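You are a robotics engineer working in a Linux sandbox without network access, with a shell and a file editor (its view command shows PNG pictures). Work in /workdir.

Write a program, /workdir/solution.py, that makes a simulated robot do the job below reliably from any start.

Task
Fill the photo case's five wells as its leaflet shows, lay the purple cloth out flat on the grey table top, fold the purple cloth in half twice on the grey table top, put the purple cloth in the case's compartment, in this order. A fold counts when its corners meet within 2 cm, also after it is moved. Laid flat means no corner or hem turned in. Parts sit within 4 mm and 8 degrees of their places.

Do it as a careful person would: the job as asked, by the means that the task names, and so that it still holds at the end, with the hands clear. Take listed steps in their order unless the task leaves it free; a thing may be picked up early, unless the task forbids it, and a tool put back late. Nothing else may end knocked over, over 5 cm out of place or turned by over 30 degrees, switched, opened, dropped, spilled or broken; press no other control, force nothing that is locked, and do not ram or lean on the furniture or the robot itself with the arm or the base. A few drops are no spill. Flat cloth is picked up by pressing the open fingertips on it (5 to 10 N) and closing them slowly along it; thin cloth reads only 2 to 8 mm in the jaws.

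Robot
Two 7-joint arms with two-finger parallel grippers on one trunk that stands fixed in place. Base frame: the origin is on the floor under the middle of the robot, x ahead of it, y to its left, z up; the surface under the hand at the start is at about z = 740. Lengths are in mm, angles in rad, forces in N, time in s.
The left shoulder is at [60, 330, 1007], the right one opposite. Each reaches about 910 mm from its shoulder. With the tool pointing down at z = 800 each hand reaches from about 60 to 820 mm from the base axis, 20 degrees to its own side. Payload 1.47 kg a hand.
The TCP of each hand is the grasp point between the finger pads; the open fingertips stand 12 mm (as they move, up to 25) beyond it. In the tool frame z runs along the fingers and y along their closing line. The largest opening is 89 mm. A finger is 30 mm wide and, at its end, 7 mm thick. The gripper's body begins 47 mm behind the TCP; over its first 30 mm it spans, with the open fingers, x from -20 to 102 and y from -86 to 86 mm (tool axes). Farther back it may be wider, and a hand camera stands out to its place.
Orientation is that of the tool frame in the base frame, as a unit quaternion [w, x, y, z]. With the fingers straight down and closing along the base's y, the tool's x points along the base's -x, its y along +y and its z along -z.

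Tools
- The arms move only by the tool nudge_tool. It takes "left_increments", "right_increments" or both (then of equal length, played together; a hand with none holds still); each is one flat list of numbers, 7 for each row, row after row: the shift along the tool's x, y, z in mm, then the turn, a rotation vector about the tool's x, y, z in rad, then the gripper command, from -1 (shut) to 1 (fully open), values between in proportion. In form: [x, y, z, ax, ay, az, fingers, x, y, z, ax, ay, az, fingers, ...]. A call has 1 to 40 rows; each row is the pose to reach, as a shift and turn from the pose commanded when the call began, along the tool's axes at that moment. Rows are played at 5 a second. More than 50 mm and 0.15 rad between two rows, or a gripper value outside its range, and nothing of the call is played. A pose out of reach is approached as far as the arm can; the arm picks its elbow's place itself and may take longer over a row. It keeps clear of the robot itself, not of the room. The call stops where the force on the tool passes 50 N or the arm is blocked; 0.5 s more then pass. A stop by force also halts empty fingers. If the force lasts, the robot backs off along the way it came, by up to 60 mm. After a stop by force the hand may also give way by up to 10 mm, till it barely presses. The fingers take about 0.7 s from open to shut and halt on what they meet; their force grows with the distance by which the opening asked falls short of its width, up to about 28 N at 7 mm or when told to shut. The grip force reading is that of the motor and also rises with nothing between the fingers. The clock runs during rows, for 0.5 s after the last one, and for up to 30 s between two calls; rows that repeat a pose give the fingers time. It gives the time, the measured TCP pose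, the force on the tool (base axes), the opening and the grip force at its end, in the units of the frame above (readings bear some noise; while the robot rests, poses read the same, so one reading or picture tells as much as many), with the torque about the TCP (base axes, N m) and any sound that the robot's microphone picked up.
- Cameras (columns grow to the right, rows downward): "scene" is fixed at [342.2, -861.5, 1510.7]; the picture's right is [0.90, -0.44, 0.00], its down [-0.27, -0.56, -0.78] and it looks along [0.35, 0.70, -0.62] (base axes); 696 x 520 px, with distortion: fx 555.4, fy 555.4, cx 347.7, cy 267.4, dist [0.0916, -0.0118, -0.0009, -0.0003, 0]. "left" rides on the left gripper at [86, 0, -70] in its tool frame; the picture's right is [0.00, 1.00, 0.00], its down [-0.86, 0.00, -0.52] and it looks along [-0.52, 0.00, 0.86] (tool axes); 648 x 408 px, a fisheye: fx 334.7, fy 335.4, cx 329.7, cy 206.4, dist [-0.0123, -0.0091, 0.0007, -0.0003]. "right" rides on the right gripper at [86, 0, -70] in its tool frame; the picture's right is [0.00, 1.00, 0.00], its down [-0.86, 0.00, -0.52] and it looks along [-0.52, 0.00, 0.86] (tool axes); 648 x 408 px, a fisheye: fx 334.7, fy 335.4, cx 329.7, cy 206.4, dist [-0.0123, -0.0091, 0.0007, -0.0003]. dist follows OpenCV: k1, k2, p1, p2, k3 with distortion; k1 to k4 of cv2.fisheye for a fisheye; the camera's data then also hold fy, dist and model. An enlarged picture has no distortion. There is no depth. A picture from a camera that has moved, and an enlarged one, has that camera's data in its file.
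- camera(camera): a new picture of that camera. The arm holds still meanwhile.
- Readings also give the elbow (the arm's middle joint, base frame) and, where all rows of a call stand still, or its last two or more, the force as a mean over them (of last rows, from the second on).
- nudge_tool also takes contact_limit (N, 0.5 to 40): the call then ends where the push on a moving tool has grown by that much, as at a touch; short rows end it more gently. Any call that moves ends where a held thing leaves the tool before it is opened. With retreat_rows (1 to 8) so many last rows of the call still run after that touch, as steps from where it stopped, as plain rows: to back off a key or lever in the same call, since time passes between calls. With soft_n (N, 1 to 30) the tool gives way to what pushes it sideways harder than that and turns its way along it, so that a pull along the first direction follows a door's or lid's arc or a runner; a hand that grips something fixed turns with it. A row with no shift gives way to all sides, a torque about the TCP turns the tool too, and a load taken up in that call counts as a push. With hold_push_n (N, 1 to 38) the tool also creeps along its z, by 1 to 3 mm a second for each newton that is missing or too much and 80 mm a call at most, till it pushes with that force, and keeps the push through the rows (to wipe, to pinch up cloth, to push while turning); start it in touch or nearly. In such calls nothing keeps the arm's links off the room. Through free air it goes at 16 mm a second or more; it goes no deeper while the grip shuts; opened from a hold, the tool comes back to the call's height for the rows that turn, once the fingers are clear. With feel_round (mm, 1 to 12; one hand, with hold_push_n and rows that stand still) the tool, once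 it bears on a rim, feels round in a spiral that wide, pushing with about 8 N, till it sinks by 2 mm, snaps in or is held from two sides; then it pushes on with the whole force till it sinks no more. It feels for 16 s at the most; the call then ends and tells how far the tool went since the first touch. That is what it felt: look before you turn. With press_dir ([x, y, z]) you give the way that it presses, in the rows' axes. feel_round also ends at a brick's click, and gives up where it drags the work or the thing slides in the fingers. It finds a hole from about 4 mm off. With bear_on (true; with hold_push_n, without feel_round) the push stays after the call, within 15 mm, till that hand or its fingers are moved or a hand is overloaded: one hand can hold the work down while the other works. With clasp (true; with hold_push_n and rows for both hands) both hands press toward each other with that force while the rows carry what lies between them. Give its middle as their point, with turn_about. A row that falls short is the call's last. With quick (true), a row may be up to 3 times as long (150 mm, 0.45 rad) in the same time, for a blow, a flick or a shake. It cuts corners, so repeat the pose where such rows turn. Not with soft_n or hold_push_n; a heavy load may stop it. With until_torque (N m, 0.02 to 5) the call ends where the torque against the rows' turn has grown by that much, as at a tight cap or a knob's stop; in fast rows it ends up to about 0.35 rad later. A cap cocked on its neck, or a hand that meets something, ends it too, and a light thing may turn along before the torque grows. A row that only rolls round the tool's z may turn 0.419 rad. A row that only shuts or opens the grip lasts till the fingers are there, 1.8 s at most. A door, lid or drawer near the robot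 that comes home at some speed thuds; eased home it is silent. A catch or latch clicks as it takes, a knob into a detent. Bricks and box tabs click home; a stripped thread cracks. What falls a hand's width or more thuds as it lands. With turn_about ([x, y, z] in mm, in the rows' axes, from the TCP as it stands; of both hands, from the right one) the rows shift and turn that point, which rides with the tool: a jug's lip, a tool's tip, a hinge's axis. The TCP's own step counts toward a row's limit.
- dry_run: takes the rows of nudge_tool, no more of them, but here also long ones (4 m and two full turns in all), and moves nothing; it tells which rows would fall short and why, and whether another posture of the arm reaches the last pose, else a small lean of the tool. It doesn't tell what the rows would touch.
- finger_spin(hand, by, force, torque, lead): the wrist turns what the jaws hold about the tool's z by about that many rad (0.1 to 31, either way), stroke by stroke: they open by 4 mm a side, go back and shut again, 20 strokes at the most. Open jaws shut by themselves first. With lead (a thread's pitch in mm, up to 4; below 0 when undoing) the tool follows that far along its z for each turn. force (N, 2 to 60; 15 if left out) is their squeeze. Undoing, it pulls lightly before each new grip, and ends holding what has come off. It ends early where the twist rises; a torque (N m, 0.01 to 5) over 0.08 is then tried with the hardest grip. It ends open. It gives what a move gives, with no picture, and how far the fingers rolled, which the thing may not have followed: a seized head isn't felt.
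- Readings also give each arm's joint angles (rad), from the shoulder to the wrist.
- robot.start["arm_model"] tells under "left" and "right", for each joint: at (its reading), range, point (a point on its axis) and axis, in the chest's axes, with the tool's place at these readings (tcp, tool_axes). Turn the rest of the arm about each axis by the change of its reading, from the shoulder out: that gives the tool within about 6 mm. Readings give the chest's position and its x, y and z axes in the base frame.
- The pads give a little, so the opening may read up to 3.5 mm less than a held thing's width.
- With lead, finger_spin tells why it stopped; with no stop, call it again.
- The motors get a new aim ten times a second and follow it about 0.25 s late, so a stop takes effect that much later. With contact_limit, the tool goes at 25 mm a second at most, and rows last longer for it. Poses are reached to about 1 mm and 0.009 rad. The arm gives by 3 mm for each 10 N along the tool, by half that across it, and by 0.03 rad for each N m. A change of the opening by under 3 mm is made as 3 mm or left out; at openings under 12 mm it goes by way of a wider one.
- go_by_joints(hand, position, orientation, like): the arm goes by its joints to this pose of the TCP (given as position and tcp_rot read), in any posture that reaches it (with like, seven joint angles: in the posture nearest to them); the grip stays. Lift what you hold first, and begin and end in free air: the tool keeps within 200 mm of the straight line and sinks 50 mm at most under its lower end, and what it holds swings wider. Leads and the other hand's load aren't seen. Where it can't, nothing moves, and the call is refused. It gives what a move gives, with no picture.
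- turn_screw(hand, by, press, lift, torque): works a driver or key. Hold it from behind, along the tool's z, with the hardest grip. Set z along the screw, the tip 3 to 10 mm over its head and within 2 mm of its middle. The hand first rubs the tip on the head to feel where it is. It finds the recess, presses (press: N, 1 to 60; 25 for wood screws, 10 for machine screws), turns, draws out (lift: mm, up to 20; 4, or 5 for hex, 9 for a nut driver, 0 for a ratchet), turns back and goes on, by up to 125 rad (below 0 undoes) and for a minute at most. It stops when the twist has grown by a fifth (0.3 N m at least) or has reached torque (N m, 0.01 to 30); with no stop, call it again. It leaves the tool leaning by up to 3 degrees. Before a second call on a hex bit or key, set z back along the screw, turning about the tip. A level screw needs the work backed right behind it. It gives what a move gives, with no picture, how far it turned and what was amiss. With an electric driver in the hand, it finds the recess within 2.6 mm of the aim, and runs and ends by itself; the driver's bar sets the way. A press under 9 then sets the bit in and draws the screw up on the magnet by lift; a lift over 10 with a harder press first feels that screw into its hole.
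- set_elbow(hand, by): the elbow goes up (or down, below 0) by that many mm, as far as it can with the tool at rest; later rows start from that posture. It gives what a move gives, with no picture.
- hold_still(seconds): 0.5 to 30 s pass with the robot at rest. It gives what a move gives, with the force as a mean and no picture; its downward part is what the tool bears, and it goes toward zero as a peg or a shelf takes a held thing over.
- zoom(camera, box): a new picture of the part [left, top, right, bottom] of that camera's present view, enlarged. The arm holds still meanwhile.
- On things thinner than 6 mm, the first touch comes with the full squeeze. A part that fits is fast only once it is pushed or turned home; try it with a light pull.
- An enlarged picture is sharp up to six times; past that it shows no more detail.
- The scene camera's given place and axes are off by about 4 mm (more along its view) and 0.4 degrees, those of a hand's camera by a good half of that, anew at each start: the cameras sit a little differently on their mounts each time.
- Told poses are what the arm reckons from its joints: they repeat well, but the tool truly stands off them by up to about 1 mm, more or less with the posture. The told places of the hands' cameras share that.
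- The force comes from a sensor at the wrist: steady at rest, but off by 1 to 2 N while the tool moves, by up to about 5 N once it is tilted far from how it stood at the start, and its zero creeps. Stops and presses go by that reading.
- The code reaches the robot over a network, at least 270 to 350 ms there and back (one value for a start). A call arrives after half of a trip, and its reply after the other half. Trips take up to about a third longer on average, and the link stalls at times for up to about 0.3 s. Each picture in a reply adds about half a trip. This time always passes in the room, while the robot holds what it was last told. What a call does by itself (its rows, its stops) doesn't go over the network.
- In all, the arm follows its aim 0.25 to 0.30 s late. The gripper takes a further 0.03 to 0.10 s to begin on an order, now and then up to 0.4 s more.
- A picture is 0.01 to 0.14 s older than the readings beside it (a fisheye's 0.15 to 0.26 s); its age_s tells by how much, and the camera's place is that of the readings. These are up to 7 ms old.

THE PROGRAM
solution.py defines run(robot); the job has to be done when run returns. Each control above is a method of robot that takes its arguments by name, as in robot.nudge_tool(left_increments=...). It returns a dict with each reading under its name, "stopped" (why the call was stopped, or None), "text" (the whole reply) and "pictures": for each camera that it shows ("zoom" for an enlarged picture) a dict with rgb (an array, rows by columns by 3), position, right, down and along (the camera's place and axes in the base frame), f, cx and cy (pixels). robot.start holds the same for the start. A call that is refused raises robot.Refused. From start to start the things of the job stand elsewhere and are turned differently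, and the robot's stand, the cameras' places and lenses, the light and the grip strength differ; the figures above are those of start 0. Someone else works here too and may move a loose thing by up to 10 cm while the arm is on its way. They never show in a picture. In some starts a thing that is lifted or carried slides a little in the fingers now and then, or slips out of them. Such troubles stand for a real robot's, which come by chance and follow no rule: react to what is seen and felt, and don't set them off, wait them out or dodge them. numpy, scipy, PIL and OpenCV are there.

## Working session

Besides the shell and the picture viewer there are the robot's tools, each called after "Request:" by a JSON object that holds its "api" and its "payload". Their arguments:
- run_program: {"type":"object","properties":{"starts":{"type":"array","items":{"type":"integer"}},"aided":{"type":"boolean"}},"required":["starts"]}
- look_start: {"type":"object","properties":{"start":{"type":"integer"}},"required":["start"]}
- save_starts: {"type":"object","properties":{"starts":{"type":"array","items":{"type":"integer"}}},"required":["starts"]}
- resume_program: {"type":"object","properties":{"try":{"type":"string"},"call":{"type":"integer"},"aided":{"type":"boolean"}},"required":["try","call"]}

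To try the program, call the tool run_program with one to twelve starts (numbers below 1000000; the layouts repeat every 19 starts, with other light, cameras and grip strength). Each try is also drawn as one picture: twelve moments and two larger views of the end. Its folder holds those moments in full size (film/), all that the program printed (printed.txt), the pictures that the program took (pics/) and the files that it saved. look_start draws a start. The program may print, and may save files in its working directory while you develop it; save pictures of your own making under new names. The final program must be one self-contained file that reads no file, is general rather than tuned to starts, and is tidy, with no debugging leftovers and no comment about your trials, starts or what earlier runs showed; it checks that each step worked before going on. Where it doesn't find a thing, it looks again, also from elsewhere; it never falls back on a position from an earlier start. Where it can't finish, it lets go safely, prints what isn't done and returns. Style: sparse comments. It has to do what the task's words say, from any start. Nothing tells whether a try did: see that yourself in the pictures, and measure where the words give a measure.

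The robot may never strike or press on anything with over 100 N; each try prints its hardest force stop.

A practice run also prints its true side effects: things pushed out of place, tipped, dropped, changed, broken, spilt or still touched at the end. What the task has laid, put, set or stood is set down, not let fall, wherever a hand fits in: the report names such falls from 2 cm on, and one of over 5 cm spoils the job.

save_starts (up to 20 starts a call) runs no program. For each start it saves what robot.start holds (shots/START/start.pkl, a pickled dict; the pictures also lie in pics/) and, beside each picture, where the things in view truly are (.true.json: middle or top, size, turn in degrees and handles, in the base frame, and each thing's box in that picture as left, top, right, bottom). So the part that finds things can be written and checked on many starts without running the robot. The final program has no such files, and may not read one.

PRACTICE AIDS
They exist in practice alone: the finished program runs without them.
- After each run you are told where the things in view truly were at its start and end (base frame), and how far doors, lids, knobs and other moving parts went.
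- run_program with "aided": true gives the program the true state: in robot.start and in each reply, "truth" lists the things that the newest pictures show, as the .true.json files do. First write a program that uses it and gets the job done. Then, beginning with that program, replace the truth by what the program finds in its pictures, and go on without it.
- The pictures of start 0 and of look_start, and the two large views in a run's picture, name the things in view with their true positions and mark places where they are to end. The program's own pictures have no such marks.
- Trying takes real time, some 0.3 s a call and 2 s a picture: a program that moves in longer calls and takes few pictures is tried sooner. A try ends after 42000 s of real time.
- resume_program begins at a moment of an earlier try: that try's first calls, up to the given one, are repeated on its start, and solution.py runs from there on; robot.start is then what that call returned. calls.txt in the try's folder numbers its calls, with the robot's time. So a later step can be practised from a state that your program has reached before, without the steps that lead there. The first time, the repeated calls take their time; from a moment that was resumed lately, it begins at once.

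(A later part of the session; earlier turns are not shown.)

```bash
cd /workdir && cat src/cloth.py; cat v/cloth_dev.py; cat dev.py exp.py
```

```text
# ---------------------------------------------------------------- handling the cloth

PINCH_FORCE = 8.0
HOLDING = 0.6
SURVEY_PITCH = 26
TUNE = dict(inset=18, side=20, w=50, h=4, open=30, run_up=70, w1=44, w2=44, h2=10)


def anywhere(centres, _):
    return excess(np.linalg.norm(centres - [480, 150], axis=-1), 150)


class Folder:
    def __init__(self, robot, room):
        self.robot, self.room, self.planner = robot, room, Planner(robot, room)
        self.chance = np.random.default_rng(0)

    # ---- looking

    def survey(self, z=TABLE_Z + 2, yaw=180):
        robot, room = self.robot, self.room
        for _ in range(5):
            hand, aim = robot.left if room.cloth[1] > 0 else robot.right, at(room.cloth, TABLE_Z)
            robot.rearrange({hand: (*hand.vantage(aim, 500, yaw, -SURVEY_PITCH, SURVEY_PITCH), MAX_OPENING)})
            wide = robot.look(hand)
            heap = find_heap([wide], room.table)
            if heap is None:
                room.survey()
                continue
            room.cloth = (heap.min(0) + heap.max(0)) / 2
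            if norm(room.cloth - aim[:2]) < 80:
                radius = np.abs(at(heap - room.cloth, 0) @ wide.axes[:, :2]).max() + 35
                shape = Silhouette(robot.zoom(hand, at(room.cloth, TABLE_Z), radius), room.cloth, z)
                say("survey", shape.centre, shape.share * 100, [(t.corner.round().tolist(), round(t.flaw, 1)) for t in shape.tips], [round(length_of(e)) for e in shape.edges()])
                Spy.me.cloth()
                room.check_case(wide)
                return shape
        raise GiveUp("the cloth was not found")

    def calibrate(self, shape):
        """Learn how the left camera sits, from a second picture of the flat cloth with the hand turned round."""
        hand, first = self.robot.left, shape.view
        other = self.survey(yaw=20)
        slides = turn([0, 1, 0], -SURVEY_PITCH)[:, :2]
        shift = slides @ np.linalg.lstsq(((first.tool[1] - other.view.tool[1]) @ slides)[:2], other.centre - shape.centre, rcond=None)[0]
        say("  left mount", shift)
        if norm(shift) < 9:
            hand.mount[:3] += shift
            other.view.remount(hand.mount)
        return Silhouette(other.view, other.centre, other.z)

    # ---- moving

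    def pinch(self, grasp, route, shape=None):
        """Press the open fingertips on the cloth and close them along it; with a shape, only if it still lies so."""
        robot, hands, opening = self.robot, grasp.hands, grasp.opening

        def above(height):
            return {hand: (route[hand][0][0] + height * UP, route[hand][0][1], opening) for hand in hands}

        if not robot.rearrange(above(HOVER)) or shape and not shape.matches(robot.look(hands[0]), grasp.start[0][0]):
            return False
        robot.follow({hand: [pose] for hand, pose in above(-2).items()}, speed=25, settle=0, contact_limit=5)
        if all(hand.pos[2] < pose[0][2] for hand, pose in above(18).items()):
            openings = [opening, opening, *np.linspace(opening, 16, 5), 0, 0]
            robot.play({hand: [(hand.pos, hand.rot, width) for width in openings] for hand in hands}, hold_push_n=PINCH_FORCE)
            say("  pinched", [hand.width for hand in hands])
            if all(HOLDING < hand.width < 22 for hand in hands):
                return True
        self.release(hands, opening)
        return False

    def release(self, hands, opening):
        self.robot.grip(hands, opening, rows=2, settle=0)
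        self.robot.follow({hand: [(hand.pos + height * UP, None, None) for height in (8, 110)] for hand in hands}, speed=150, settle=0)

    def carry(self, route, first, last):
        self.robot.follow({hand: poses[first:last] for hand, poses in route.items()}, speed=150)
        say("  w", [hand.width for hand in route])
        return all(hand.width > HOLDING and norm(hand.pos - poses[last - 1][0]) < 25 for hand, poses in route.items())

    def lay(self, route, first, opening):
        """Follow the route to its end on the table and let go; False if the cloth had to be put down otherwise."""
        if not self.carry(route, first, -1):
            self.put_down()
            return False
        self.robot.follow({hand: poses[-1:] for hand, poses in route.items()}, speed=25, contact_limit=6)
        self.release(list(route), opening)
        return True

    def way_down(self, hands, sheet):
        """A route that lays the cloth which those hands hold now, or None."""
        tips = [hand.fingertips() for hand in hands]
        line = bearing(tips[0] - tips[1]) if len(hands) == 2 else hands[0].yaw()
        grasps = []
        for ahead in [self.ahead] if len(hands) == 2 else line + np.arange(0, 360, 90):
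            flips = [90 * round(wrap(hand.yaw() - ahead) / 90) for hand in hands]
            grasps.append((0, Grasp(ahead, 30, hands, [(tip, ahead) for tip in tips], flips)))

        def frames(grasp, end, goal):
            return sheet.carry(grasp, grasp.middle, grasp.ahead, end, goal, sheet.span - 8) + sheet.lay(grasp, end, goal)

        way = self.planner.best_way(grasps, sheet, anywhere, frames, holding=True)
        if way:
            self.room.cloth = way[1] - sheet.hang / 2 * heading(way[2])
        return way and way[3]

    def put_down(self):
        """Lay the cloth on the table with one hand, if any still holds it."""
        robot = self.robot
        holding = [hand for hand in robot.hands if HOLDING < hand.width < 22]
        for hand in robot.hands:
            if hand.width < 22 and hand not in holding[:1]:
                robot.grip([hand], 36)
        for hand in holding[:1]:
            robot.rearrange({hand: (at(hand.pos, max(hand.pos[2], TABLE_Z + 200)), hand.rot, None)})
            route = self.way_down([hand], Sheet(0, 380, 0, 12))
            if route and self.carry(route, 0, -1):
                robot.follow({hand: route[hand][-1:]}, speed=25, contact_limit=6)
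            elif hand.width > HOLDING:
                robot.move(hand, at(hand.pos, TABLE_Z + 45), speed=25, contact_limit=4)
            self.release([hand], 36)

    # ---- laying it flat

    def corner_spot(self, tip, side):
        """Where to pinch a tip across the edge before it (0) or after it (1), and the direction to close in."""
        along = tip.sides[side]
        inward = left_of(along) * (1 if side else -1)
        reach = np.clip(8 + 43 / np.tan(np.radians(tip.angle + 0.1)), TUNE["side"], 60)
        return tip.corner + reach * along + TUNE["inset"] * inward, bearing(-inward)

    def spread(self, shape, doubt):
        """Take the two tips likeliest to be the ends of a hem, pull them taut and draw the cloth over the table."""
        robot, grasps, sure = self.robot, [], set()
        for first, second in permutations(shape.tips, 2):
            length = length_of((first, second))
            miss = max((length - CLOTH_SIDE - 8) / 10, (CLOTH_SIDE - 10 - length) / 30, 0)
            cost = min(miss, 6) + 0.6 * (first.flaw + second.flaw) + min(np.abs(shape.bulge(first, second)).max() / 15, 4)
            spots = [self.corner_spot(first, 1), self.corner_spot(second, 0)]
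            if norm(spots[0][0] - spots[1][0]) > 115 and min(shape.depth(xy) for xy, _ in spots) > 6:
                ways = self.planner.grasps(bearing(spots[1][0] - spots[0][0]) - 90, TUNE["w"], spots)
                sure.update(ways if cost < 0.8 else [])
                cost = 2 * cost + doubt * self.chance.random()
                grasps += [(cost, grasp) for grasp in ways]
        sheet = Sheet(CLOTH_SIDE - 2 * TUNE["side"] - 2, 305, TUNE["run_up"], TUNE["h"])

        def frames(grasp, end, goal):
            middle, span = grasp.middle - 60 * heading(grasp.ahead), grasp.span - 6
            return [grasp.start, grasp.frame(middle, grasp.ahead, 140, span),
                    *sheet.carry(grasp, middle, grasp.ahead, end, goal, span), *sheet.lay(grasp, end, goal)]

        way = self.planner.best_way(sorted(grasps, key=lambda item: item[0])[:120], sheet, anywhere, frames)
        if way is None:
            return False
        grasp, end, self.ahead, route = way
        if not self.pinch(grasp, route):
            return True
        self.room.cloth = end - sheet.hang / 2 * heading(self.ahead)
        if self.carry(route, 1, -4) and grasp not in sure:
            apart = at(heading(self.ahead + 90), 0) * (470 - grasp.span) / 2
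            robot.follow({hand: [(hand.pos + side * apart, None, None)] for hand, side in zip(grasp.hands, grasp.sides)},
                         speed=20, settle=0, contact_limit=3)
            span = norm(robot.left.fingertips() - robot.right.fingertips()) - 4
            say("  span", span, [hand.width for hand in route])
            Spy.me.cloth()
            if min(hand.width for hand in route) > HOLDING:
                better = self.way_down(grasp.hands, Sheet(span, np.interp(span, (340, 430), (305, 235)), sheet.run_up, sheet.end_height))
                if better or span < sheet.span:
                    self.lay(better, 0, TUNE["open"]) if better else self.put_down()
                    return True
        if min(hand.width for hand in route) > HOLDING:
            self.lay(route, -4, TUNE["open"])
        else:
            self.put_down()
        return True

    def draw_out(self, shape):
        """Take the cloth anywhere with one hand and lay it where there is room."""
        spots = lattice(shape.centre - 200, shape.centre + 200, 20).reshape(-1, 2)
        for xy in self.chance.permutation(spots[shape.depth(spots) > 25]):
            ahead = self.chance.uniform(0, 360)
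            for grasp in self.planner.grasps(ahead, 44, [(xy, ahead)]):
                steered = self.planner.steer(grasp, [grasp.start, grasp.frame(xy, ahead, 300, 0)])
                if steered and self.room.case.gap(xy) > -200:
                    if self.pinch(grasp, steered[1]):
                        self.carry(steered[1], 1, 2)
                        self.put_down()
                    return
        raise GiveUp("the cloth cannot be reached")

    def is_flat(self, shape):
        edges = shape.edges()
        return (bool(edges) and shape.share > 0.95 and max(tip.blunt for tip in shape.tips) < 8
                and all(length_of(edge) > 326 and np.abs(shape.bulge(*edge)).max() < 11 for edge in edges)
                and self.room.case.gap(shape.outline).min() > -3)

    def flatten(self, rounds=18):
        best, stale = 0.0, 0
        for _ in range(rounds):
            shape = self.survey()
            if self.is_flat(shape):
                return shape
            best, stale = (shape.share, 0) if shape.share > best + 0.04 else (best, stale + 1)
            if stale >= 3 and shape.share < 0.7 or not self.spread(shape, 2.0 * stale):
                self.draw_out(shape)
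                best = 0.0
        raise GiveUp("the cloth would not lie flat")

    # ---- folding

    def turning(self, centres, ahead):
        """For each free wall's inward heading: the degrees that cloth at those places must turn on its way in."""
        way = self.room.compartment().centre - centres
        course = np.degrees(np.arctan2(way[..., 1], way[..., 0]))
        return {entry: np.abs(wrap(course - ahead)) + np.abs(wrap(entry - course))
                for entry in self.room.case.yaw + np.array([90, 180, 270])}

    def lure_strip(self, centres, goal):
        left, right = (np.linalg.norm(centres - hand.shoulder[:2], axis=-1) for hand in self.robot.hands)
        turning = np.min([list(self.turning(centres, goal + side).values()) for side in (90, -90)], axis=(0, 1))
        return excess(right - 630, 70) + excess(340 - left, 40) + excess(turning, 120)

    def lure_packet(self, centres, goal):
        right = np.linalg.norm(centres - self.robot.right.shoulder[:2], axis=-1)
        return excess(np.min(list(self.turning(centres, goal).values()), axis=0), 40) + excess(right - 600, 200)

    def fold(self, shape, first):
        """Lift the cloth by the middles of two opposite edges, so that its halves hang together, and lay it down."""
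        edges, grasps = shape.edges(), []
        for pair in zip(edges[:2], edges[2:]):
            if length_of(pair[0]) > 250:
                spots = [shape.inside_middle(edge, 22) for edge in pair]
                for ahead in bearing(spots[0] - spots[1]) + np.array([90, -90]):
                    grasps += self.planner.grasps(ahead, TUNE["w1" if first else "w2"], [(xy, ahead) for xy in spots])
                sheet = Sheet(CLOTH_SIDE - 46, 150, 50, 4) if first else Sheet(norm(spots[0] - spots[1]), 150, 50, TUNE["h2"])

        def frames(grasp, end, goal):
            span = min(grasp.span, sheet.span - 2)
            return [grasp.start, grasp.frame(grasp.middle, grasp.ahead, sheet.top, span),
                    *sheet.carry(grasp, grasp.middle, grasp.ahead, end, goal, span), *sheet.lay(grasp, end, goal)]

        way = grasps and self.planner.best_way([(0, grasp) for grasp in grasps], sheet, self.lure_strip if first else self.lure_packet, frames)
        if not way:
            return False
        grasp, end, goal, route = way
        if self.pinch(grasp, route, shape):
            self.ahead, self.room.cloth = goal, end - sheet.hang / 2 * heading(goal)
            self.lay(route, 1, 30 if first else 34)
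        return True

    def is_strip(self, shape):
        lengths = sorted(map(length_of, shape.edges()))
        return bool(lengths) and 150 < lengths[0] and lengths[1] < 180 and 320 < lengths[2] and lengths[3] < 356

    def is_packet(self, shape):
        lengths = sorted(map(length_of, shape.edges()))
        return bool(lengths) and 145 < lengths[0] and lengths[3] < 182

    # ---- putting it in the case

    def ways_in(self, grasp, centre):
        """Frames that draw the folded cloth low over a wall of the compartment, or else lift it in, with their costs."""
        room = self.room
        goal, hanging = room.compartment().centre, Sheet(0, 150, 30, 16)
        s = np.linspace(0.1, 1, 10)[:, None]
        for entry, turning in self.turning(centre, grasp.ahead).items():
            pull = norm(goal - centre) / 3
            curve = BPoly(np.array([centre, centre + pull * heading(grasp.ahead), goal - pull * heading(entry), goal])[:, None], [0, 1])
            track, course = curve(s[:, 0]), unit(curve(s[:, 0], 1))
            tips = track + 68 * course
            heights = np.interp(np.linalg.norm(tips - tips[-1], axis=1), (0, 60, 170), (16, 60, 75))
            yield (excess(turning, 45) + excess(90 - room.foam().gap(track).min(), 10),
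                   [grasp.frame(xy, bearing(way), height, 0) for xy, way, height in zip(tips, course, heights)])
            yield (5 + turning / 200, [grasp.frame(centre, grasp.ahead, 200, 0),
                                       *hanging.carry(grasp, centre, grasp.ahead, tips[-1], entry, 0), *hanging.lay(grasp, tips[-1], entry)])

    def stow(self, shape):
        room = self.room
        self.robot.rearrange({})
        room.look_for_case()
        crease = min(shape.edges(), key=lambda edge: abs(wrap(facing(edge) - self.ahead)))
        ways = []
        for grasp in self.planner.grasps(facing(crease), 50, [(shape.inside_middle(crease, 10), facing(crease))]):
            for cost, frames in self.ways_in(grasp, shape.centre):
                steered = self.planner.steer(grasp, [grasp.start] + frames)
                if steered:
                    ways.append((cost + steered[0] + 0.5 * (grasp.hands[0] is self.robot.left), grasp, steered[1]))
        if not ways:
            return False
        cost, grasp, route = min(ways, key=lambda way: way[0])
        say("  stow", cost, grasp.hands[0].side, round(grasp.ahead), [p[0].round().tolist() for p in route[grasp.hands[0]][::3]])
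        if self.pinch(grasp, route, shape):
            room.cloth = room.compartment().centre
            self.lay(route, 1, 36)
        return True
exec(open('/workdir/exp.py').read())
import traceback
def run(api):
    x=Spy(api); b=Robot(x); room=Room(b)
    TUNE.update([dict(),dict(h=22,open=50),dict(inset=30,w=46,open=44,side=22)][x.no%3]); say('TUNE',x.no%3)
    try:
        room.survey(); f=Folder(b,room)
        try: s=f.flatten(5)
        except GiveUp as e:
            s=f.survey()
            if not f.is_flat(s): return
        say('PHASE fold1'); f.fold(f.calibrate(s),True); s=f.survey(745)
        if not f.is_strip(s): return
        say('PHASE fold2'); f.fold(s,False); s=f.survey(749)
        if not s.edges(): return
        say('PHASE stow',f.is_packet(s)); f.stow(s); s=f.survey(754)
    except Exception: say(traceback.format_exc())
"""helpers for experiments"""
import sys,time,pickle,os,json
for _f in open('/workdir/src/ORDER').read().split(): exec(compile(open(f'/workdir/src/{_f}.py').read(),_f+'.py','exec'))
class Spy:
    """logs calls; keeps the truth if there is one"""
    def __init__(s,api):
        Spy.me=s; s._a=api; s.start=dict(api.start); s.Refused=api.Refused; s.n=0; s.truth={}; s.pics=[]; s.state=s.start
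        s.no=int(os.getcwd().split('start')[-1]); s0=f'/workdir/v/start{s.no}.pkl'
        if s.start.get('t')==0: pickle.dump(s.start,open(s0,'wb'))
        else:
            s0=pickle.load(open(s0,'rb')); s.start['arm_model']=s0['arm_model']; s.start['pictures']=s0['pictures']
        s.log=open('log.txt','w',buffering=1); s._t(s.start); s.t0=time.time()
        if 'left_position' not in s.start: s.start.update({k:v for k,v in s.hold_still(seconds=0.5).items() if k!='pictures'})
    def _t(s,r):
        for t in r.get('truth') or []: s.truth[t['name']]=t
    def say(s,*a): print(*a,file=s.log)
    def __getattr__(s,name):
        def call(**kw):
            t=time.time(); r=getattr(s._a,name)(**kw); s.n+=1; s._t(r)
            opts={k:(len(v)//7 if k.endswith('increments') else np.round(v).tolist() if k=='box' else v) for k,v in kw.items()}
            line=f"[{s.n}] {name} {opts} real={time.time()-t:.1f}/{time.time()-s.t0:.0f}".replace('_increments','').replace("'",'').replace('nudge_tool ','')
            if 'left_position' in r:
                s.state=r
                line+=f" t={r['t']}"
                for h in ('left','right'):
                    if h+'_increments' in kw or kw.get('hand')==h: line+=f" {h[0].upper()}{r[h+'_position']} F{r[h+'_ft_force']} w{r[h+'_width']} q{np.round(r[h+'_joint angles'],1).tolist()}".replace(', ',',')
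                extra=[l for l in r['text'].split('\n') if not l.startswith(('left_','right_','t:','chest','left joints','right joints'))]
                if extra: line+=' !! '+str(extra)[:170]
            elif name=='dry_run': line+=r['text']
            for c,p in r.get('pictures',{}).items():
                side=kw.get('camera'); q=dict(p); q['rgb']=cv2.imencode('.png',p['rgb'])[1]
                q.update(n=s.n,side=side,truth=dict(s.truth),tool=[s.state.get(f'{side}_{k}') for k in ('position','tcp_rot','width')])
                os.makedirs('pk',exist_ok=True); pickle.dump(q,open(f'pk/{s.n:03d}.pkl','wb'))
            s.say(line)
            return r
        return call
    def cloth(s):
        t=s.truth.get('purple cloth')
        if t: s.say('   true',np.int32(t['own_corners']).tolist(),t['lies_open'],t['top_z']); return np.array(t['own_corners'])
def cam_pose(cam_at,yaw,pitch):
    R=tool_axes(yaw,pitch); return np.array(cam_at,float)-R@CAMERA_IN_TOOL,R
def load(f):
    q=pickle.load(open(f,'rb')); q['rgb']=cv2.imdecode(q['rgb'],1); tool=None
    if q['tool'][0] is not None:
        w,x,y,z=q['tool'][1]; tool=(np.array(q['tool'][0]),Rotation.from_quat([x,y,z,w]).as_matrix(),q['tool'][2])
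    v=View(q,tool); v.truth=q['truth']; v.side=q['side']; v.n=q['n']; v.width=q['tool'][2]; return v

def say(*a): print(*[np.round(x,1).tolist() if isinstance(x,(np.ndarray,float)) else x for x in a],file=Spy.me.log if hasattr(Spy,'me') else sys.stdout)
class TrueRoom:
    def __init__(s,x):
        sys.path.insert(0,'/workdir'); T={}
        for c in ['scene','left','right']:
            for t in json.load(open(f'/workdir/shots/{x.no%19}/pics/000_{c}.true.json'))['things']: T[t['name']]=t
        s.table=Box(T['grey table top']['top'],0,787,910); c=T['orange photo case']; s.case=Box(c['centre'],c['yaw']+90,336,216,766); s.cloth=np.array(T['purple cloth']['centre'][:2])
import glob
def views(d): return [load(f) for f in sorted(glob.glob(d+'/pk/*.pkl'))]
exec(open('/workdir/dev.py').read())
def variant():
    L=open('/workdir/v/queue').read().split('\n'); open('/workdir/v/queue','w').write('\n'.join(L[1:])); say('VARIANT',L[0]); return eval(L[0])
def tcp(xy,h,rot,w=0): return at(xy,740+h+14*abs(rot[2,0]))-tip_length(w)*rot[:,2]
def pinch2(b,T,w,F=8,step=7):
    b.follow({h:[(tcp(p,70,R,w),R,w)] for h,(p,R) in T.items()},settle=0)
    b.follow({h:[(tcp(p,z,R,w),R,w) for z in (30,10,4,1,-1)] for h,(p,R) in T.items()},speed=150)
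    b.play({h:[(h.pos,h.rot,o) for o in list(np.linspace(w,16,5))+[0,0]] for h in T},hold_push_n=F)
def closeup(b,h): return b.zoom(h,h.pos+25*h.rot[:,2],55)
def overview(b,c,r=230):
    L,R=b.left,b.right; y=bearing(L.rot[:,1])-90; y=np.clip(round((y%360)/90)*90,90,270)
    p,Q=cam_pose(at(c-30*heading(y),1150),y,-15)
    b.follow({L:[(p,Q,89)],R:[([400,-230,950],tool_axes(bearing(R.rot[:,1])-90),None)]}); b.zoom(L,at(c,740),r); return b.api.cloth()

def draglay(b,hands,ends,rots,d,hang,extra,h1=4,speed=150,pics=()):
    """ends: xy of tips when laid"""
    prof=[(hang+extra,hang+20),(hang+extra-50,hang-25),(hang-30,hang-35),(0,h1)]
    P={h:[(tcp(ends[h]-d*s,z,rots[h]),rots[h],None) for s,z in prof] for h in hands}
    b.follow({h:[(h.pos+[0,0,hang+20],None,None),P[h][0]] for h in hands},speed=speed,settle=3); b.api.cloth()
    for h in pics: b.look(h)
    b.follow({h:P[h][1:] for h in hands},speed=speed,settle=0); b.api.cloth()
```

```bash
cd /workdir && cat src/partsee.py src/parts.py; cat v/parts_dev.py; cat ed.py fake.py lg.py
```

```text
# ---------------------------------------------------------------- seeing the parts

class Kind:
    """A turned part: its profile as (height, radius, colour of the stretch that ends there), from the foot up."""

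    def __init__(self, name, key_colour, diameter, profile, rims):
        self.name, self.key_colour, self.radius, self.rims = name, key_colour, diameter / 2, np.array(rims, float)
        self.profile = np.array([(0, 0)] + [point[:2] for point in profile], float)
        self.colours = [point[2] for point in profile]
        self.height = self.profile[:, 0].max()

    @cache
    def stencil(self, slant):
        """Per colour, spots in the picture plane and their weights, for a view `slant` degrees off the axis."""
        sine, cosine = np.sin(np.radians(slant)), np.cos(np.radians(slant))
        names = sorted({colour for colour in self.colours if colour})
        canvas, depth = np.zeros((101, 101), int), []
        around = heading(np.arange(0, 360, 1.5))
        for start, end, colour in zip(self.profile, self.profile[1:], self.colours):
            for height, radius in np.linspace(start, end, int(1.5 * norm(end - start)) + 2):
                height, (front, side) = height - self.height / 2, (radius * around).T
                label = np.full(len(side), names.index(colour) + 1 if colour else -1)
                depth.append(np.c_[height * cosine + front * sine, height * sine - front * cosine, side, label])
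        depth = np.vstack(depth)
        _, along, across, label = np.round(depth[np.argsort(depth[:, 0])]).astype(int).T
        canvas[across + 50, along + 50] = label
        spots, stencil = lattice((-50, -50), (51, 51), 2), {}
        for label, colour in enumerate(names, 1):
            inside = canvas == label
            halo = (cv2.dilate(np.uint8(inside), disc(5)) > 0) & ~inside & (canvas >= 0)
            weights = (inside - 0.8 * halo * inside.sum() / max(halo.sum(), 1))[::2, ::2] * 8 / ((canvas > 0).sum() + (canvas != 0).sum())
            stencil[colour] = spots[weights != 0], weights[weights != 0]
        return stencil


# In the leaflet's order; each stands upright in the well of its own width.
KINDS = [
    Kind("puck light", "white", 52,
         [(0, 26, None), (28.5, 26, None), (28.5, 23, "white"), (32, 22, "white"), (33, 0, "white")],
         [(1.5, 25.9), (28.4, 26), (31.5, 22)]),
    Kind("macro lens", "black", 38.5,
         [(0, 18.6, "black"), (8, 19, "black"), (30, 19, "black"), (38, 18.6, "black"), (38, 15.4, "black"), (38, 0, "blue")],
         [(0, 18.6), (38, 18.65), (38, 15.45)]),
    Kind("ball head", "blue", 29,
         [(0, 14.4, "blue"), (30, 14.4, "blue"), (34, 11, "blue"), (41, 8, None), (46, 4, None),
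          (46, 12.5, "black"), (51, 12.5, "black"), (51, 3, "black"), (56, 3, None), (56, 0, None)],
         [(0.7, 14.3), (30, 14.4), (46.5, 12.6), (50.9, 12.35), (55.6, 3)]),
    Kind("putty pot", "green", 33.7,
         [(0, 16.5, "cream"), (27, 16.5, "cream"), (36, 16.75, "green"), (36, 0, "green")],
         [(1.3, 16.5), (27.3, 16.7), (35.4, 16.65)]),
    Kind("lens spray", "yellow", 22,
         [(0, 11, "yellow"), (41, 11, "yellow"), (46, 7.5, "yellow"), (62, 7.5, "white"), (62, 0, "white")],
         [(1.2, 10.9), (45.8, 7.7), (61.2, 7.45)]),
]


class Part:
    def __init__(self, kind, centre, axis, score=0.0):
        self.kind, self.centre, self.axis, self.score = kind, np.array(centre, float), unit(axis), score
        self.foot = self.centre - self.axis * kind.height / 2
        self.tilt = angle_between(axis, UP)

    def moved(self, shift, rot=np.eye(3)):
        return Part(self.kind, shift + rot @ self.centre, rot @ self.axis, self.score)

    def distance(self, points):
        offset = points - self.centre
        along = offset @ self.axis
        side = np.linalg.norm(offset - along[..., None] * self.axis, axis=-1) - self.kind.radius
        along = np.abs(along) - self.kind.height / 2
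        return np.hypot(np.maximum(side, 0), np.maximum(along, 0)) + np.minimum(np.maximum(side, along), 0)

    def frame(self, eye):
        side = unit(np.cross(self.axis, eye - self.centre))
        return np.array([np.cross(side, self.axis), side, self.axis])

    def visible_edges(self, eye, sunk):
        """Points and outward directions on the rims and flanks that show, in `frame` from the foot."""
        eye, kind, points, outward = self.frame(eye) @ (eye - self.foot), self.kind, [], []
        for height, radius in kind.rims:
            rim, out = ring(UP * height, radius, int(2.5 * radius) + 6)
            points.append(rim)
            outward.append(np.cross(np.cross(UP, out), eye - rim))
        for (low, radius), (high, other) in zip(kind.profile, kind.profile[1:]):
            for sense in (-1, 1) if high - low > 4.5 and abs(radius - other) < 0.5 else ():
                out = at(heading(sense * np.degrees(np.arccos(min(radius / eye[0], 1)))), 0)
                heights = np.arange(low + 2, high - 1, 2)
                points.append(radius * out + np.outer(heights, UP))
                outward.append(np.tile(out, (len(heights), 1)))
        points, outward = np.vstack(points), unit(np.vstack(outward))
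        sight = points[:, None] + unit(eye - points)[:, None] * np.arange(1, 70, 1.0)[:, None]
        girth = np.interp(sight[..., 2], kind.profile[1:-1, 0], kind.profile[1:-1, 1], left=0, right=0)
        shown = ~(np.hypot(sight[..., 0], sight[..., 1]) < girth - 0.9).any(1) & (points[:, 2] >= sunk)
        return points[shown], outward[shown]


TOPPLED = [at(heading(yaw) * np.sin(np.radians(tilt)), np.cos(np.radians(tilt)))
           for tilt, step in ((30, 45), (50, 30), (68, 15), (90, 15), (110, 30)) for yaw in range(0, 360, step)]


def match_part(view, kind, guess, reach, ground, axes):
    """The pose within `reach` of the guess whose colours best match the picture."""
    sight, span = unit(view.origin - guess), 2 * int(reach / 2) + 52
    plane = np.array([unit(np.cross(view.axes[:, 1], -sight)), unit(np.cross(-sight, np.cross(view.axes[:, 1], -sight)))])
    patch = guess + lattice((-span, -span), (span + 1, span + 1), 2) @ plane
    tone = view.tone(patch)
    fields = {colour: np.float32(likeness(tone, colour)) for colour in kind.stencil(0)}
    best = Part(kind, guess, UP, -1.0)
    for axis in axes:
        along, score = unit(plane @ axis + 1e-6), -0.1 * (axis[2] < 0.99)
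        for colour, (spots, weights) in kind.stencil(5 * round(angle_between(axis, sight) / 5)).items():
            kernel = np.zeros((53, 53), np.float32)
            np.add.at(kernel, tuple(np.round(spots @ [along, left_of(along)] / 2).astype(int).T[::-1] + 26), weights)
            score = score + cv2.matchTemplate(fields[colour], kernel, cv2.TM_CCORR)
        row, column = np.unravel_index(score.argmax(), score.shape)
        if score[row, column] > best.score:
            height = ground + kind.height / 2 * abs(axis[2]) + kind.radius * norm(axis[:2])
            best = Part(kind, view.on_plane(view.project(patch[row + 26, column + 26]), height), axis, float(score[row, column]))
    return best


def spot_parts(view, kinds, allowed, ground):
    """Likely places of those kinds in a wide picture, the likeliest first."""
    grid = lattice(*FIELD, 3)
    tone, free, found = view.tone(at(grid, TABLE_Z + 30)), allowed(grid), []
    for kind in kinds:
        field = np.float32(likeness(tone, kind.key_colour) * np.isfinite(tone[..., 0]))
        blobs = (cv2.GaussianBlur(field, (0, 0), kind.radius / 6) - cv2.GaussianBlur(field, (0, 0), kind.radius / 2.5)) * free
        peaks = np.argwhere((blobs == ndimage.maximum_filter(blobs, 15)) & (blobs > 0.08))
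        for row, column in sorted(peaks, key=lambda peak: -blobs[tuple(peak)])[:4]:
            found.append(match_part(view, kind, at(grid[row, column], TABLE_Z + 30), 24, ground(grid[row, column]), [UP] + TOPPLED))
    return sorted(found, key=lambda part: -part.score)


def refine_part(views, part, reaches=(6, 4, 2.5, 1.5, 1), slack=(20, 20, 20, 10, 10), sunk=0.0):
    """The part fitted to the edges in the pictures; its score is the share of its edges that was seen."""
    for reach in reaches:
        tilts = part.frame(part.centre + [1.0, 0.37, 0.21])[:2]
        edges = {view: (*part.visible_edges(view.origin, sunk), part.frame(view.origin)) for view in views}

        def swing(values):
            return Rotation.from_rotvec(np.radians(values[3:]) @ tilts).as_matrix()

        def outline(values, view):
            points, outward, frame = edges[view]
            return part.centre + values[:3] + (points - UP * part.kind.height / 2) @ frame @ swing(values).T, outward @ frame

        values, seen = fit_edges(views, outline, np.zeros(5), (reach,), any_step, slack)
        part = Part(part.kind, part.centre + values[:3], swing(values) @ part.axis, seen)
    return part


def locate_part(views, kind, guess, reach, ground):
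    """The best fit near the guess, upright or toppled."""
    best = Part(kind, guess, UP)
    for axes in ([UP], TOPPLED):
        for view in views:
            match = match_part(view, kind, guess, reach, ground, axes)
            if match.score > 0.1:
                best = max(best, refine_part(views, match), key=lambda part: part.score)
            if best.score > 0.72:
                return best
    return best


# ---------------------------------------------------------------- filling the wells

CARRY_Z = TABLE_Z + 86
SURE = 0.5


class Packer:
    def __init__(self, robot, room):
        self.robot, self.room, self.hand = robot, room, robot.right

    # ---- looking

    def inspect(self, kind, guess, ground, reach=30):
        """Fit the part in two close pictures from different sides."""
        robot, hand, views = self.robot, self.hand, []
        away, first = bearing(guess - hand.shoulder), hand.twist()
        for yaw in (first, first + (70 if first < 180 else -70)):
            robot.travel(hand, *hand.vantage(guess, 200, away + yaw), MAX_OPENING)
            views.append(robot.zoom(hand, guess, reach + 40))
        part = locate_part(views, kind, guess, reach, ground)
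        say("  inspect", kind.name, part.centre, part.tilt, part.score * 100, Spy.me.truth.get(kind.name, {}).get("centre"))
        return part if part.score > SURE else None

    def find(self, kind, waiting, first_look):
        room = self.room
        for attempt in range(first_look, first_look + 6):
            if kind not in room.parts:
                room.look_for_parts(waiting, attempt)
            if kind in room.parts:
                guess = room.parts.pop(kind).centre
                part = self.inspect(kind, guess, room.ground(guess))
                if part:
                    room.parts[kind] = part
                    return part
        raise GiveUp(f"the {kind.name} was not found")

    def in_hand(self, expected):
        """The held part in the tool's axes as the camera sees it, or None if it is gone."""
        hand, kind = self.hand, expected.kind
        if hand.width < 2 * kind.radius - 9:
            return None
        view = self.robot.zoom(hand, hand.pos + hand.rot @ expected.centre, 48)
        best = None
        for drop, swing in sorted(product((0, 7, 14), (0, -12, 12, -25, 25)), key=lambda slide: slide[0] + abs(slide[1])):
            guess = expected.moved(0, turn([0, 1, 0], swing)).moved(hand.pos - drop * UP, hand.rot)
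            part = refine_part([view], guess, (4, 2.5, 1.5, 1), (4, 4, 4, 5, 5))
            best = part if best is None or part.score > best.score else best
            if best.score > 0.6:
                break
        held = best.moved(-hand.rot.T @ hand.pos, hand.rot.T)
        say("  held", held.centre - expected.centre, angle_between(held.axis, expected.axis), held.score * 100)
        return held if held.score > 0.35 else expected

    def unseated(self, kinds):
        """Those of the kinds that two pictures of the wells do not show in their places."""
        room, missing, first = self.room, [], self.hand.twist()
        views = [room.well_view(yaw) for yaw in (first, first + (90 if first < 180 else -90))]
        for kind in kinds:
            seated = Part(kind, at(room.well(kind), CASE_TOP - WELL_DEPTH + kind.height / 2), UP)
            seen = refine_part(views, seated, (4, 2.5, 1.5), (20, 20, 20, 0.3, 0.3), WELL_DEPTH + 2)
            say("  seated?", kind.name, seen.centre - seated.centre, seen.tilt, seen.score * 100)
            room.parts[kind] = seated
            if seen.score < 0.4 or norm(seen.centre - seated.centre) > 3.5 or seen.tilt > 6:
                missing.append(kind)
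                del room.parts[kind]
        return missing

    # ---- planning

    def pose_for(self, held, foot, yaw):
        """The tool's pose that holds the part upright on that foot."""
        rot = tool_axes(yaw)
        rot = turn(np.cross(rot @ held.axis, UP), angle_between(rot @ held.axis, UP)) @ rot
        return foot - rot @ held.foot, rot

    def best_pose(self, poses, opening, skip):
        """Of (cost, position, axes), the reachable one with the best mix of cost, clearance and short turn."""
        hand, ranked = self.hand, []
        for cost, position, rot in poses:
            if hand.reaches(position, rot) and hand.reaches(position + 85 * UP, rot):
                room = min(self.room.clearance(hand, position + rise * UP, rot, opening, skip) for rise in (0, 25))
                cost += abs(Posture(hand, position, rot).roll - hand.roll) - 2 * min(room, 12) - 10 * min(room, 1.5)
                ranked.append((cost, position, rot, room))
        return min(ranked, key=lambda pose: pose[0], default=None)

    def plan_grasp(self, part):
        kind, reach = part.kind, tip_length(2 * part.kind.radius)
        seat = at(self.room.well(kind), CASE_TOP - WELL_DEPTH)
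        plans = []
        for margin in (18, 9):
            poses = []
            if part.tilt < 12:
                for pitch in (0, -15, -30):
                    rots = [tool_axes(yaw, pitch) for yaw in range(0, 360, 15)]
                    tips = part.foot + part.axis * (WELL_DEPTH + 3 - pitch / 4)
                    if any(self.hand.reaches(tips - part.foot + seat - reach * rot[:, 2], rot, 0.01) for rot in rots):
                        poses += [(-pitch / 2, tips - reach * rot[:, 2], rot) for rot in rots]
            else:
                for pitch, height, depth in product((44, 33, 22, 11, 0, -11), (21, 26, 31), (0, 3, 6, 9)):
                    rot, slant = tool_axes(bearing(-part.axis), pitch), part.tilt - pitch
                    cost = max(slant - 45, 0) / 3 + 3 * max(slant - 69, 0) + abs(height - kind.height / 2) / 3 - 2.2 * depth
                    poses.append((cost, part.foot + height * part.axis + (depth - reach) * rot[:, 2], rot))
            best = self.best_pose(poses, 2 * kind.radius + margin, kind)
            if best:
                plans.append((*best, 2 * kind.radius + margin))
                if best[3] > 2.5:
                    break
        return min(plans, key=lambda plan: plan[0])[1:] if plans else None

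    def free_spots(self):
        room, shoulder = self.room, self.hand.shoulder[:2]
        spots = lattice(*FIELD, 25).reshape(-1, 2)
        gaps = [-room.table.gap(spots) - 15] + [thing.gap(spots) for thing in (room.case, room.board, room.heap) if thing]
        gaps += [np.linalg.norm(spots - part.centre[:2], axis=1) - 40 for part in room.parts.values()]
        gaps = np.min(gaps + ([room.leaflet.gap(spots) - 40] if room.leaflet else []), axis=0)
        reach = np.linalg.norm(spots - shoulder, axis=1)
        good = (gaps > 32) & (reach > 250) & (reach < 670)
        return spots[good][np.argsort(np.abs(reach - 500)[good] / 8 - np.minimum(gaps[good], 70))]

    # ---- moving

    def pick(self, part):
        """Grip the part and lift it; gives it in the tool's axes, or None."""
        robot, hand, kind = self.robot, self.hand, part.kind
        plan = self.plan_grasp(part)
        if plan is None:
            raise GiveUp(f"the {kind.name} cannot be gripped where it is")
        position, rot, _, opening = plan
        say("  grasp", position, bearing(rot[:, 1]) - 90, angle_between(rot[:, 2], -UP), plan[2], opening)
        del self.room.parts[kind]
        robot.travel(hand, position + UP * (kind.height - 5), rot, opening)
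        if robot.move(hand, position, speed=25, contact_limit=5):
            seen = refine_part([robot.zoom(hand, part.centre, 48)], part, (3, 1.5, 1), (3, 3, 3, 3, 3))
            say("  at grip", seen.centre - part.centre, seen.score * 100)
            if seen.score > 0.3:
                robot.grip([hand], 2 * kind.radius - 10, rows=3, settle=2)
                if abs(hand.width - 2 * kind.radius) < 5:
                    held = part.moved(-hand.rot.T @ hand.pos, hand.rot.T)
                    robot.move(hand, at(hand.pos, hand.pos[2] + CARRY_Z - part.foot[2] + kind.radius * norm(part.axis[:2])), speed=150)
                    return Part(kind, held.centre * [1, 0, 1], held.axis * [1, 0, 1])
                robot.grip([hand], opening)
        robot.move(hand, hand.pos + 70 * UP, speed=150)
        return None

    def let_go(self, kind, back):
        self.robot.grip([self.hand], 2 * kind.radius + 10, rows=3, settle=2)
        self.robot.move(self.hand, self.hand.pos + back, speed=120, settle=0)

    def stand_up(self, held):
        """Set a toppled part on its foot on a free spot of the table."""
        robot, hand, kind = self.robot, self.hand, held.kind
        best = None
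        for spot in self.free_spots()[:40]:
            foot = at(spot, TABLE_Z)
            pose = self.best_pose([(0, *self.pose_for(held, foot + 6 * UP, yaw)) for yaw in range(0, 360, 20)], 2 * kind.radius + 10, kind)
            if pose and (best is None or pose[3] > best[1][3]):
                best = (foot, pose)
                if pose[3] > 7:
                    break
        if best is None:
            raise GiveUp(f"there is no room to stand the {kind.name} up")
        foot, (_, position, rot, _) = best
        say("  stand at", foot, bearing(rot[:, 1]) - 90, angle_between(rot[:, 2], -UP), best[1][3])
        robot.travel(hand, position + 110 * UP, rot, floor=TABLE_Z + 170)
        robot.untangle(hand)
        robot.move(hand, position + 40 * UP, rot, speed=25, contact_limit=8)
        held = self.in_hand(held)
        if held:
            position, rot = self.pose_for(held, foot, hand.yaw())
            robot.move(hand, position + 20 * UP, rot)
            robot.move(hand, position - 6 * UP, speed=15, contact_limit=2.5)
            self.let_go(kind, 25 * UP - 60 * hand.rot[:, 2])
            robot.move(hand, hand.pos + 120 * UP, settle=0)
            self.room.parts[kind] = Part(kind, foot + UP * kind.height / 2, UP)

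    def insert(self, held):
        """Put the held part in its well; False if it was lost on the way."""
        robot, hand, room, kind = self.robot, self.hand, self.room, held.kind
        for _ in range(5):
            seat = at(room.well(kind), CASE_TOP - WELL_DEPTH)
            pose = self.best_pose([(0, *self.pose_for(held, seat + 10 * UP, yaw)) for yaw in range(0, 360, 15)], 2 * kind.radius + 10, kind)
            if pose is None:
                break
            yaw = bearing(pose[2][:, 1]) - 90
            position, rot = self.pose_for(held, at(seat[:2] + (kind.radius - 4) * heading(yaw), CARRY_Z), yaw)
            robot.travel(hand, position, rot, floor=position[2])
            held = self.in_hand(held)
            if held is None:
                return False
            xy = refine_well(robot.zoom(hand, at(seat, CASE_TOP), kind.radius + 18), seat[:2], kind.radius + WELL_PLAY)
            if xy is None:
                room.look_for_case()
                continue
            say("  well", xy - seat[:2])
            room.wells[kind] = room.case.local(xy)
            position, rot = self.pose_for(held, at(xy, seat[2]), yaw)
            robot.move(hand, position + (WELL_DEPTH + 12) * UP, rot, speed=120)
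            robot.move(hand, position - 4 * UP, rot, speed=15, contact_limit=3)
            say("  depth", hand.pos[2] - position[2])
            if hand.width > kind.radius and WELL_DEPTH - 4 < hand.pos[2] - position[2] < WELL_DEPTH + 3:
                robot.grip([hand], hand.opening, settle=3, hold_push_n=6, feel_round=3)
            if hand.width < kind.radius or hand.pos[2] - position[2] < 6:
                self.let_go(kind, 60 * UP)
                return True
            robot.move(hand, hand.pos + 40 * UP, speed=100)
        self.stand_up(held)
        return False

    def pack(self, kind, waiting, first_look):
        for attempt in range(6):
            held = self.pick(self.find(kind, waiting, min(first_look + attempt, 1)))
            if held and angle_between(held.axis, -UP) > 35:
                self.stand_up(held)
            elif held and self.insert(held):
                return
        raise GiveUp(f"the {kind.name} could not be put in its well")

    def amiss(self, kinds):
        if not self.unseated(kinds):
            return []
        self.room.look_for_case()
        return self.unseated(kinds)

    def fill(self, waiting):
        for count in range(10):
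            if not waiting:
                return
            kind, *later = waiting
            self.pack(kind, waiting, count + len(waiting) != len(KINDS))
            waiting = self.amiss([other for other in KINDS if other not in later]) + later
        raise GiveUp("the parts do not stay in their wells")
exec(open('/workdir/exp.py').read())
def run(api):
    x=Spy(api); b=Robot(x); room=Room(b)
    room.survey(); b.move(b.left,np.array([380.,400,1100]),tool_axes(120),settle=0)
    assert room.measure_wells()
    Packer(b,room).fill()
def sub(f,a,b,n=1):
    f=f if '/' in f else f'/workdir/src/{f}.py'
    s=open(f).read(); assert a in s,(f,a); open(f,'w').write(s.replace(a,b) if n==0 else s.replace(a,b,n))
def cut(f,a,b,new):
    """replace from a up to (not including) b; b None = end"""
    f=f if '/' in f else f'/workdir/src/{f}.py'
    s=open(f).read(); i=s.index(a); j=len(s) if b is None else s.index(b,i+1); open(f,'w').write(s[:i]+new+s[j:])
"""offline planner test with a fake robot and synthetic cloth"""
exec(open("/workdir/lay.py").read().split("if _"+"_name")[0])
import time
class Poly:
    """a view that shows a purple polygon"""
    def __init__(s,pts): s.p=np.array(pts,float)
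    def tone(s,P):
        inside=Prism(s.p,0).gap(P)<0
        return np.where(inside[...,None],[0.3,-0.5,-0.5],[0,0,0])
def setup(n):
    T=truth(n)
    class Api: start=pickle.load(open(f'/workdir/shots/{n}/start.pkl','rb'))
    b=Robot(Api); room=Room(b)
    room.table=Box(T['grey table top']['top'],0,797,920); c=T['orange photo case']
    room.case=Box(c['centre'],bearing(np.subtract(T["case's compartment"]['top'],c['centre'])),336,216,766)
    for k,t in T.items():
        if 'leaflet' in k: room.leaflet=Box(t['centre'],t['yaw'],*t['size'][:2],1010)
    for k,y in zip(KINDS,(-70,-35,0,35,70)): room.parts[k]=Part(k,at(room.case.point([-90,y]),752+k.height/2),UP)
    return b,room
class F(Folder):
    def pinch(s,grasp,route,shape=None): s.got=(grasp,route); return False
def spy(f):
    old=f.planner.best_way
    def bw(*a,**k): f.way=old(*a,**k); return f.way
    f.planner.best_way=bw
def sil(box): return Silhouette(Poly(box.corners()),box.centre,742)
if __name__=='__main__':
  for n in map(int,sys.argv[1:]):
    b,room=setup(n); f=F(b,room); spy(f); print('== layout',n,'comp',room.compartment().centre.round(),round(room.case.yaw)); t=time.time()
    box=Box(truth(n)['purple cloth']['centre'],20,190,170)
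    for i in range(2):
        if not f.spread(sil(box),0): print('NO SPREAD'); break
        box=Box(f.way[1]-150*heading(f.way[2]),f.way[2],340,340)
    if not f.fold(sil(box),True): print('NO FOLD1'); continue
    box=Box(f.way[1]-70*heading(f.way[2]),f.way[2],168,340)
    if not f.fold(sil(box),False): print('NO FOLD2'); continue
    box=Box(f.way[1]-70*heading(f.way[2]),f.way[2],165,168); f.ahead=f.way[2]
    b.rearrange=lambda g:0; room.look_for_case=lambda:0
    if not f.stow(sil(box)): print('NO STOW')
    print('  %.1fs'%(time.time()-t))
"""lg.py RUNGLOB [pattern]: compact log"""
import sys,glob,re
for d in sorted(glob.glob('runs/'+sys.argv[1]),key=lambda d:(d[5:8],int(d.split('start')[-1]))):
    print('\n==',d[5:],end=' '); t=''
    for l in open(d+'/log.txt'):
        l=l.strip()
        if l.startswith('['):
            F=[max(map(abs,eval(f))) for f in re.findall(r'F(\[.*?\])',l)]
            o=''; m=re.search(r'/(\d+) t=(\d+)',l); t=f'real {m[1]} sim {m[2]}' if m else t
            if '!!' in l:
                e=l[l.index('!!')+5:]
                if 'as was asked' not in e and not re.match('(practice|the hardest|hardest)',e,re.I): o=' '+e[:110]
            if F and max(F)>14: o+=f' F{max(F)}'
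            if 'go_by' in l: o+=' gobyj'
            if o: print('<'+l.split()[0]+o+'>',end=' ')
            n=l.split()[0]
        elif len(sys.argv)<3 or re.search(sys.argv[2]+'|Error|File',l): print(('\n '+n if re.match('inspect|survey|PHASE',l) else '')+re.sub(r'\.0\b','',l).replace(', ',',').replace('np.float64',''),end='; ')
    print(t,end='')
```

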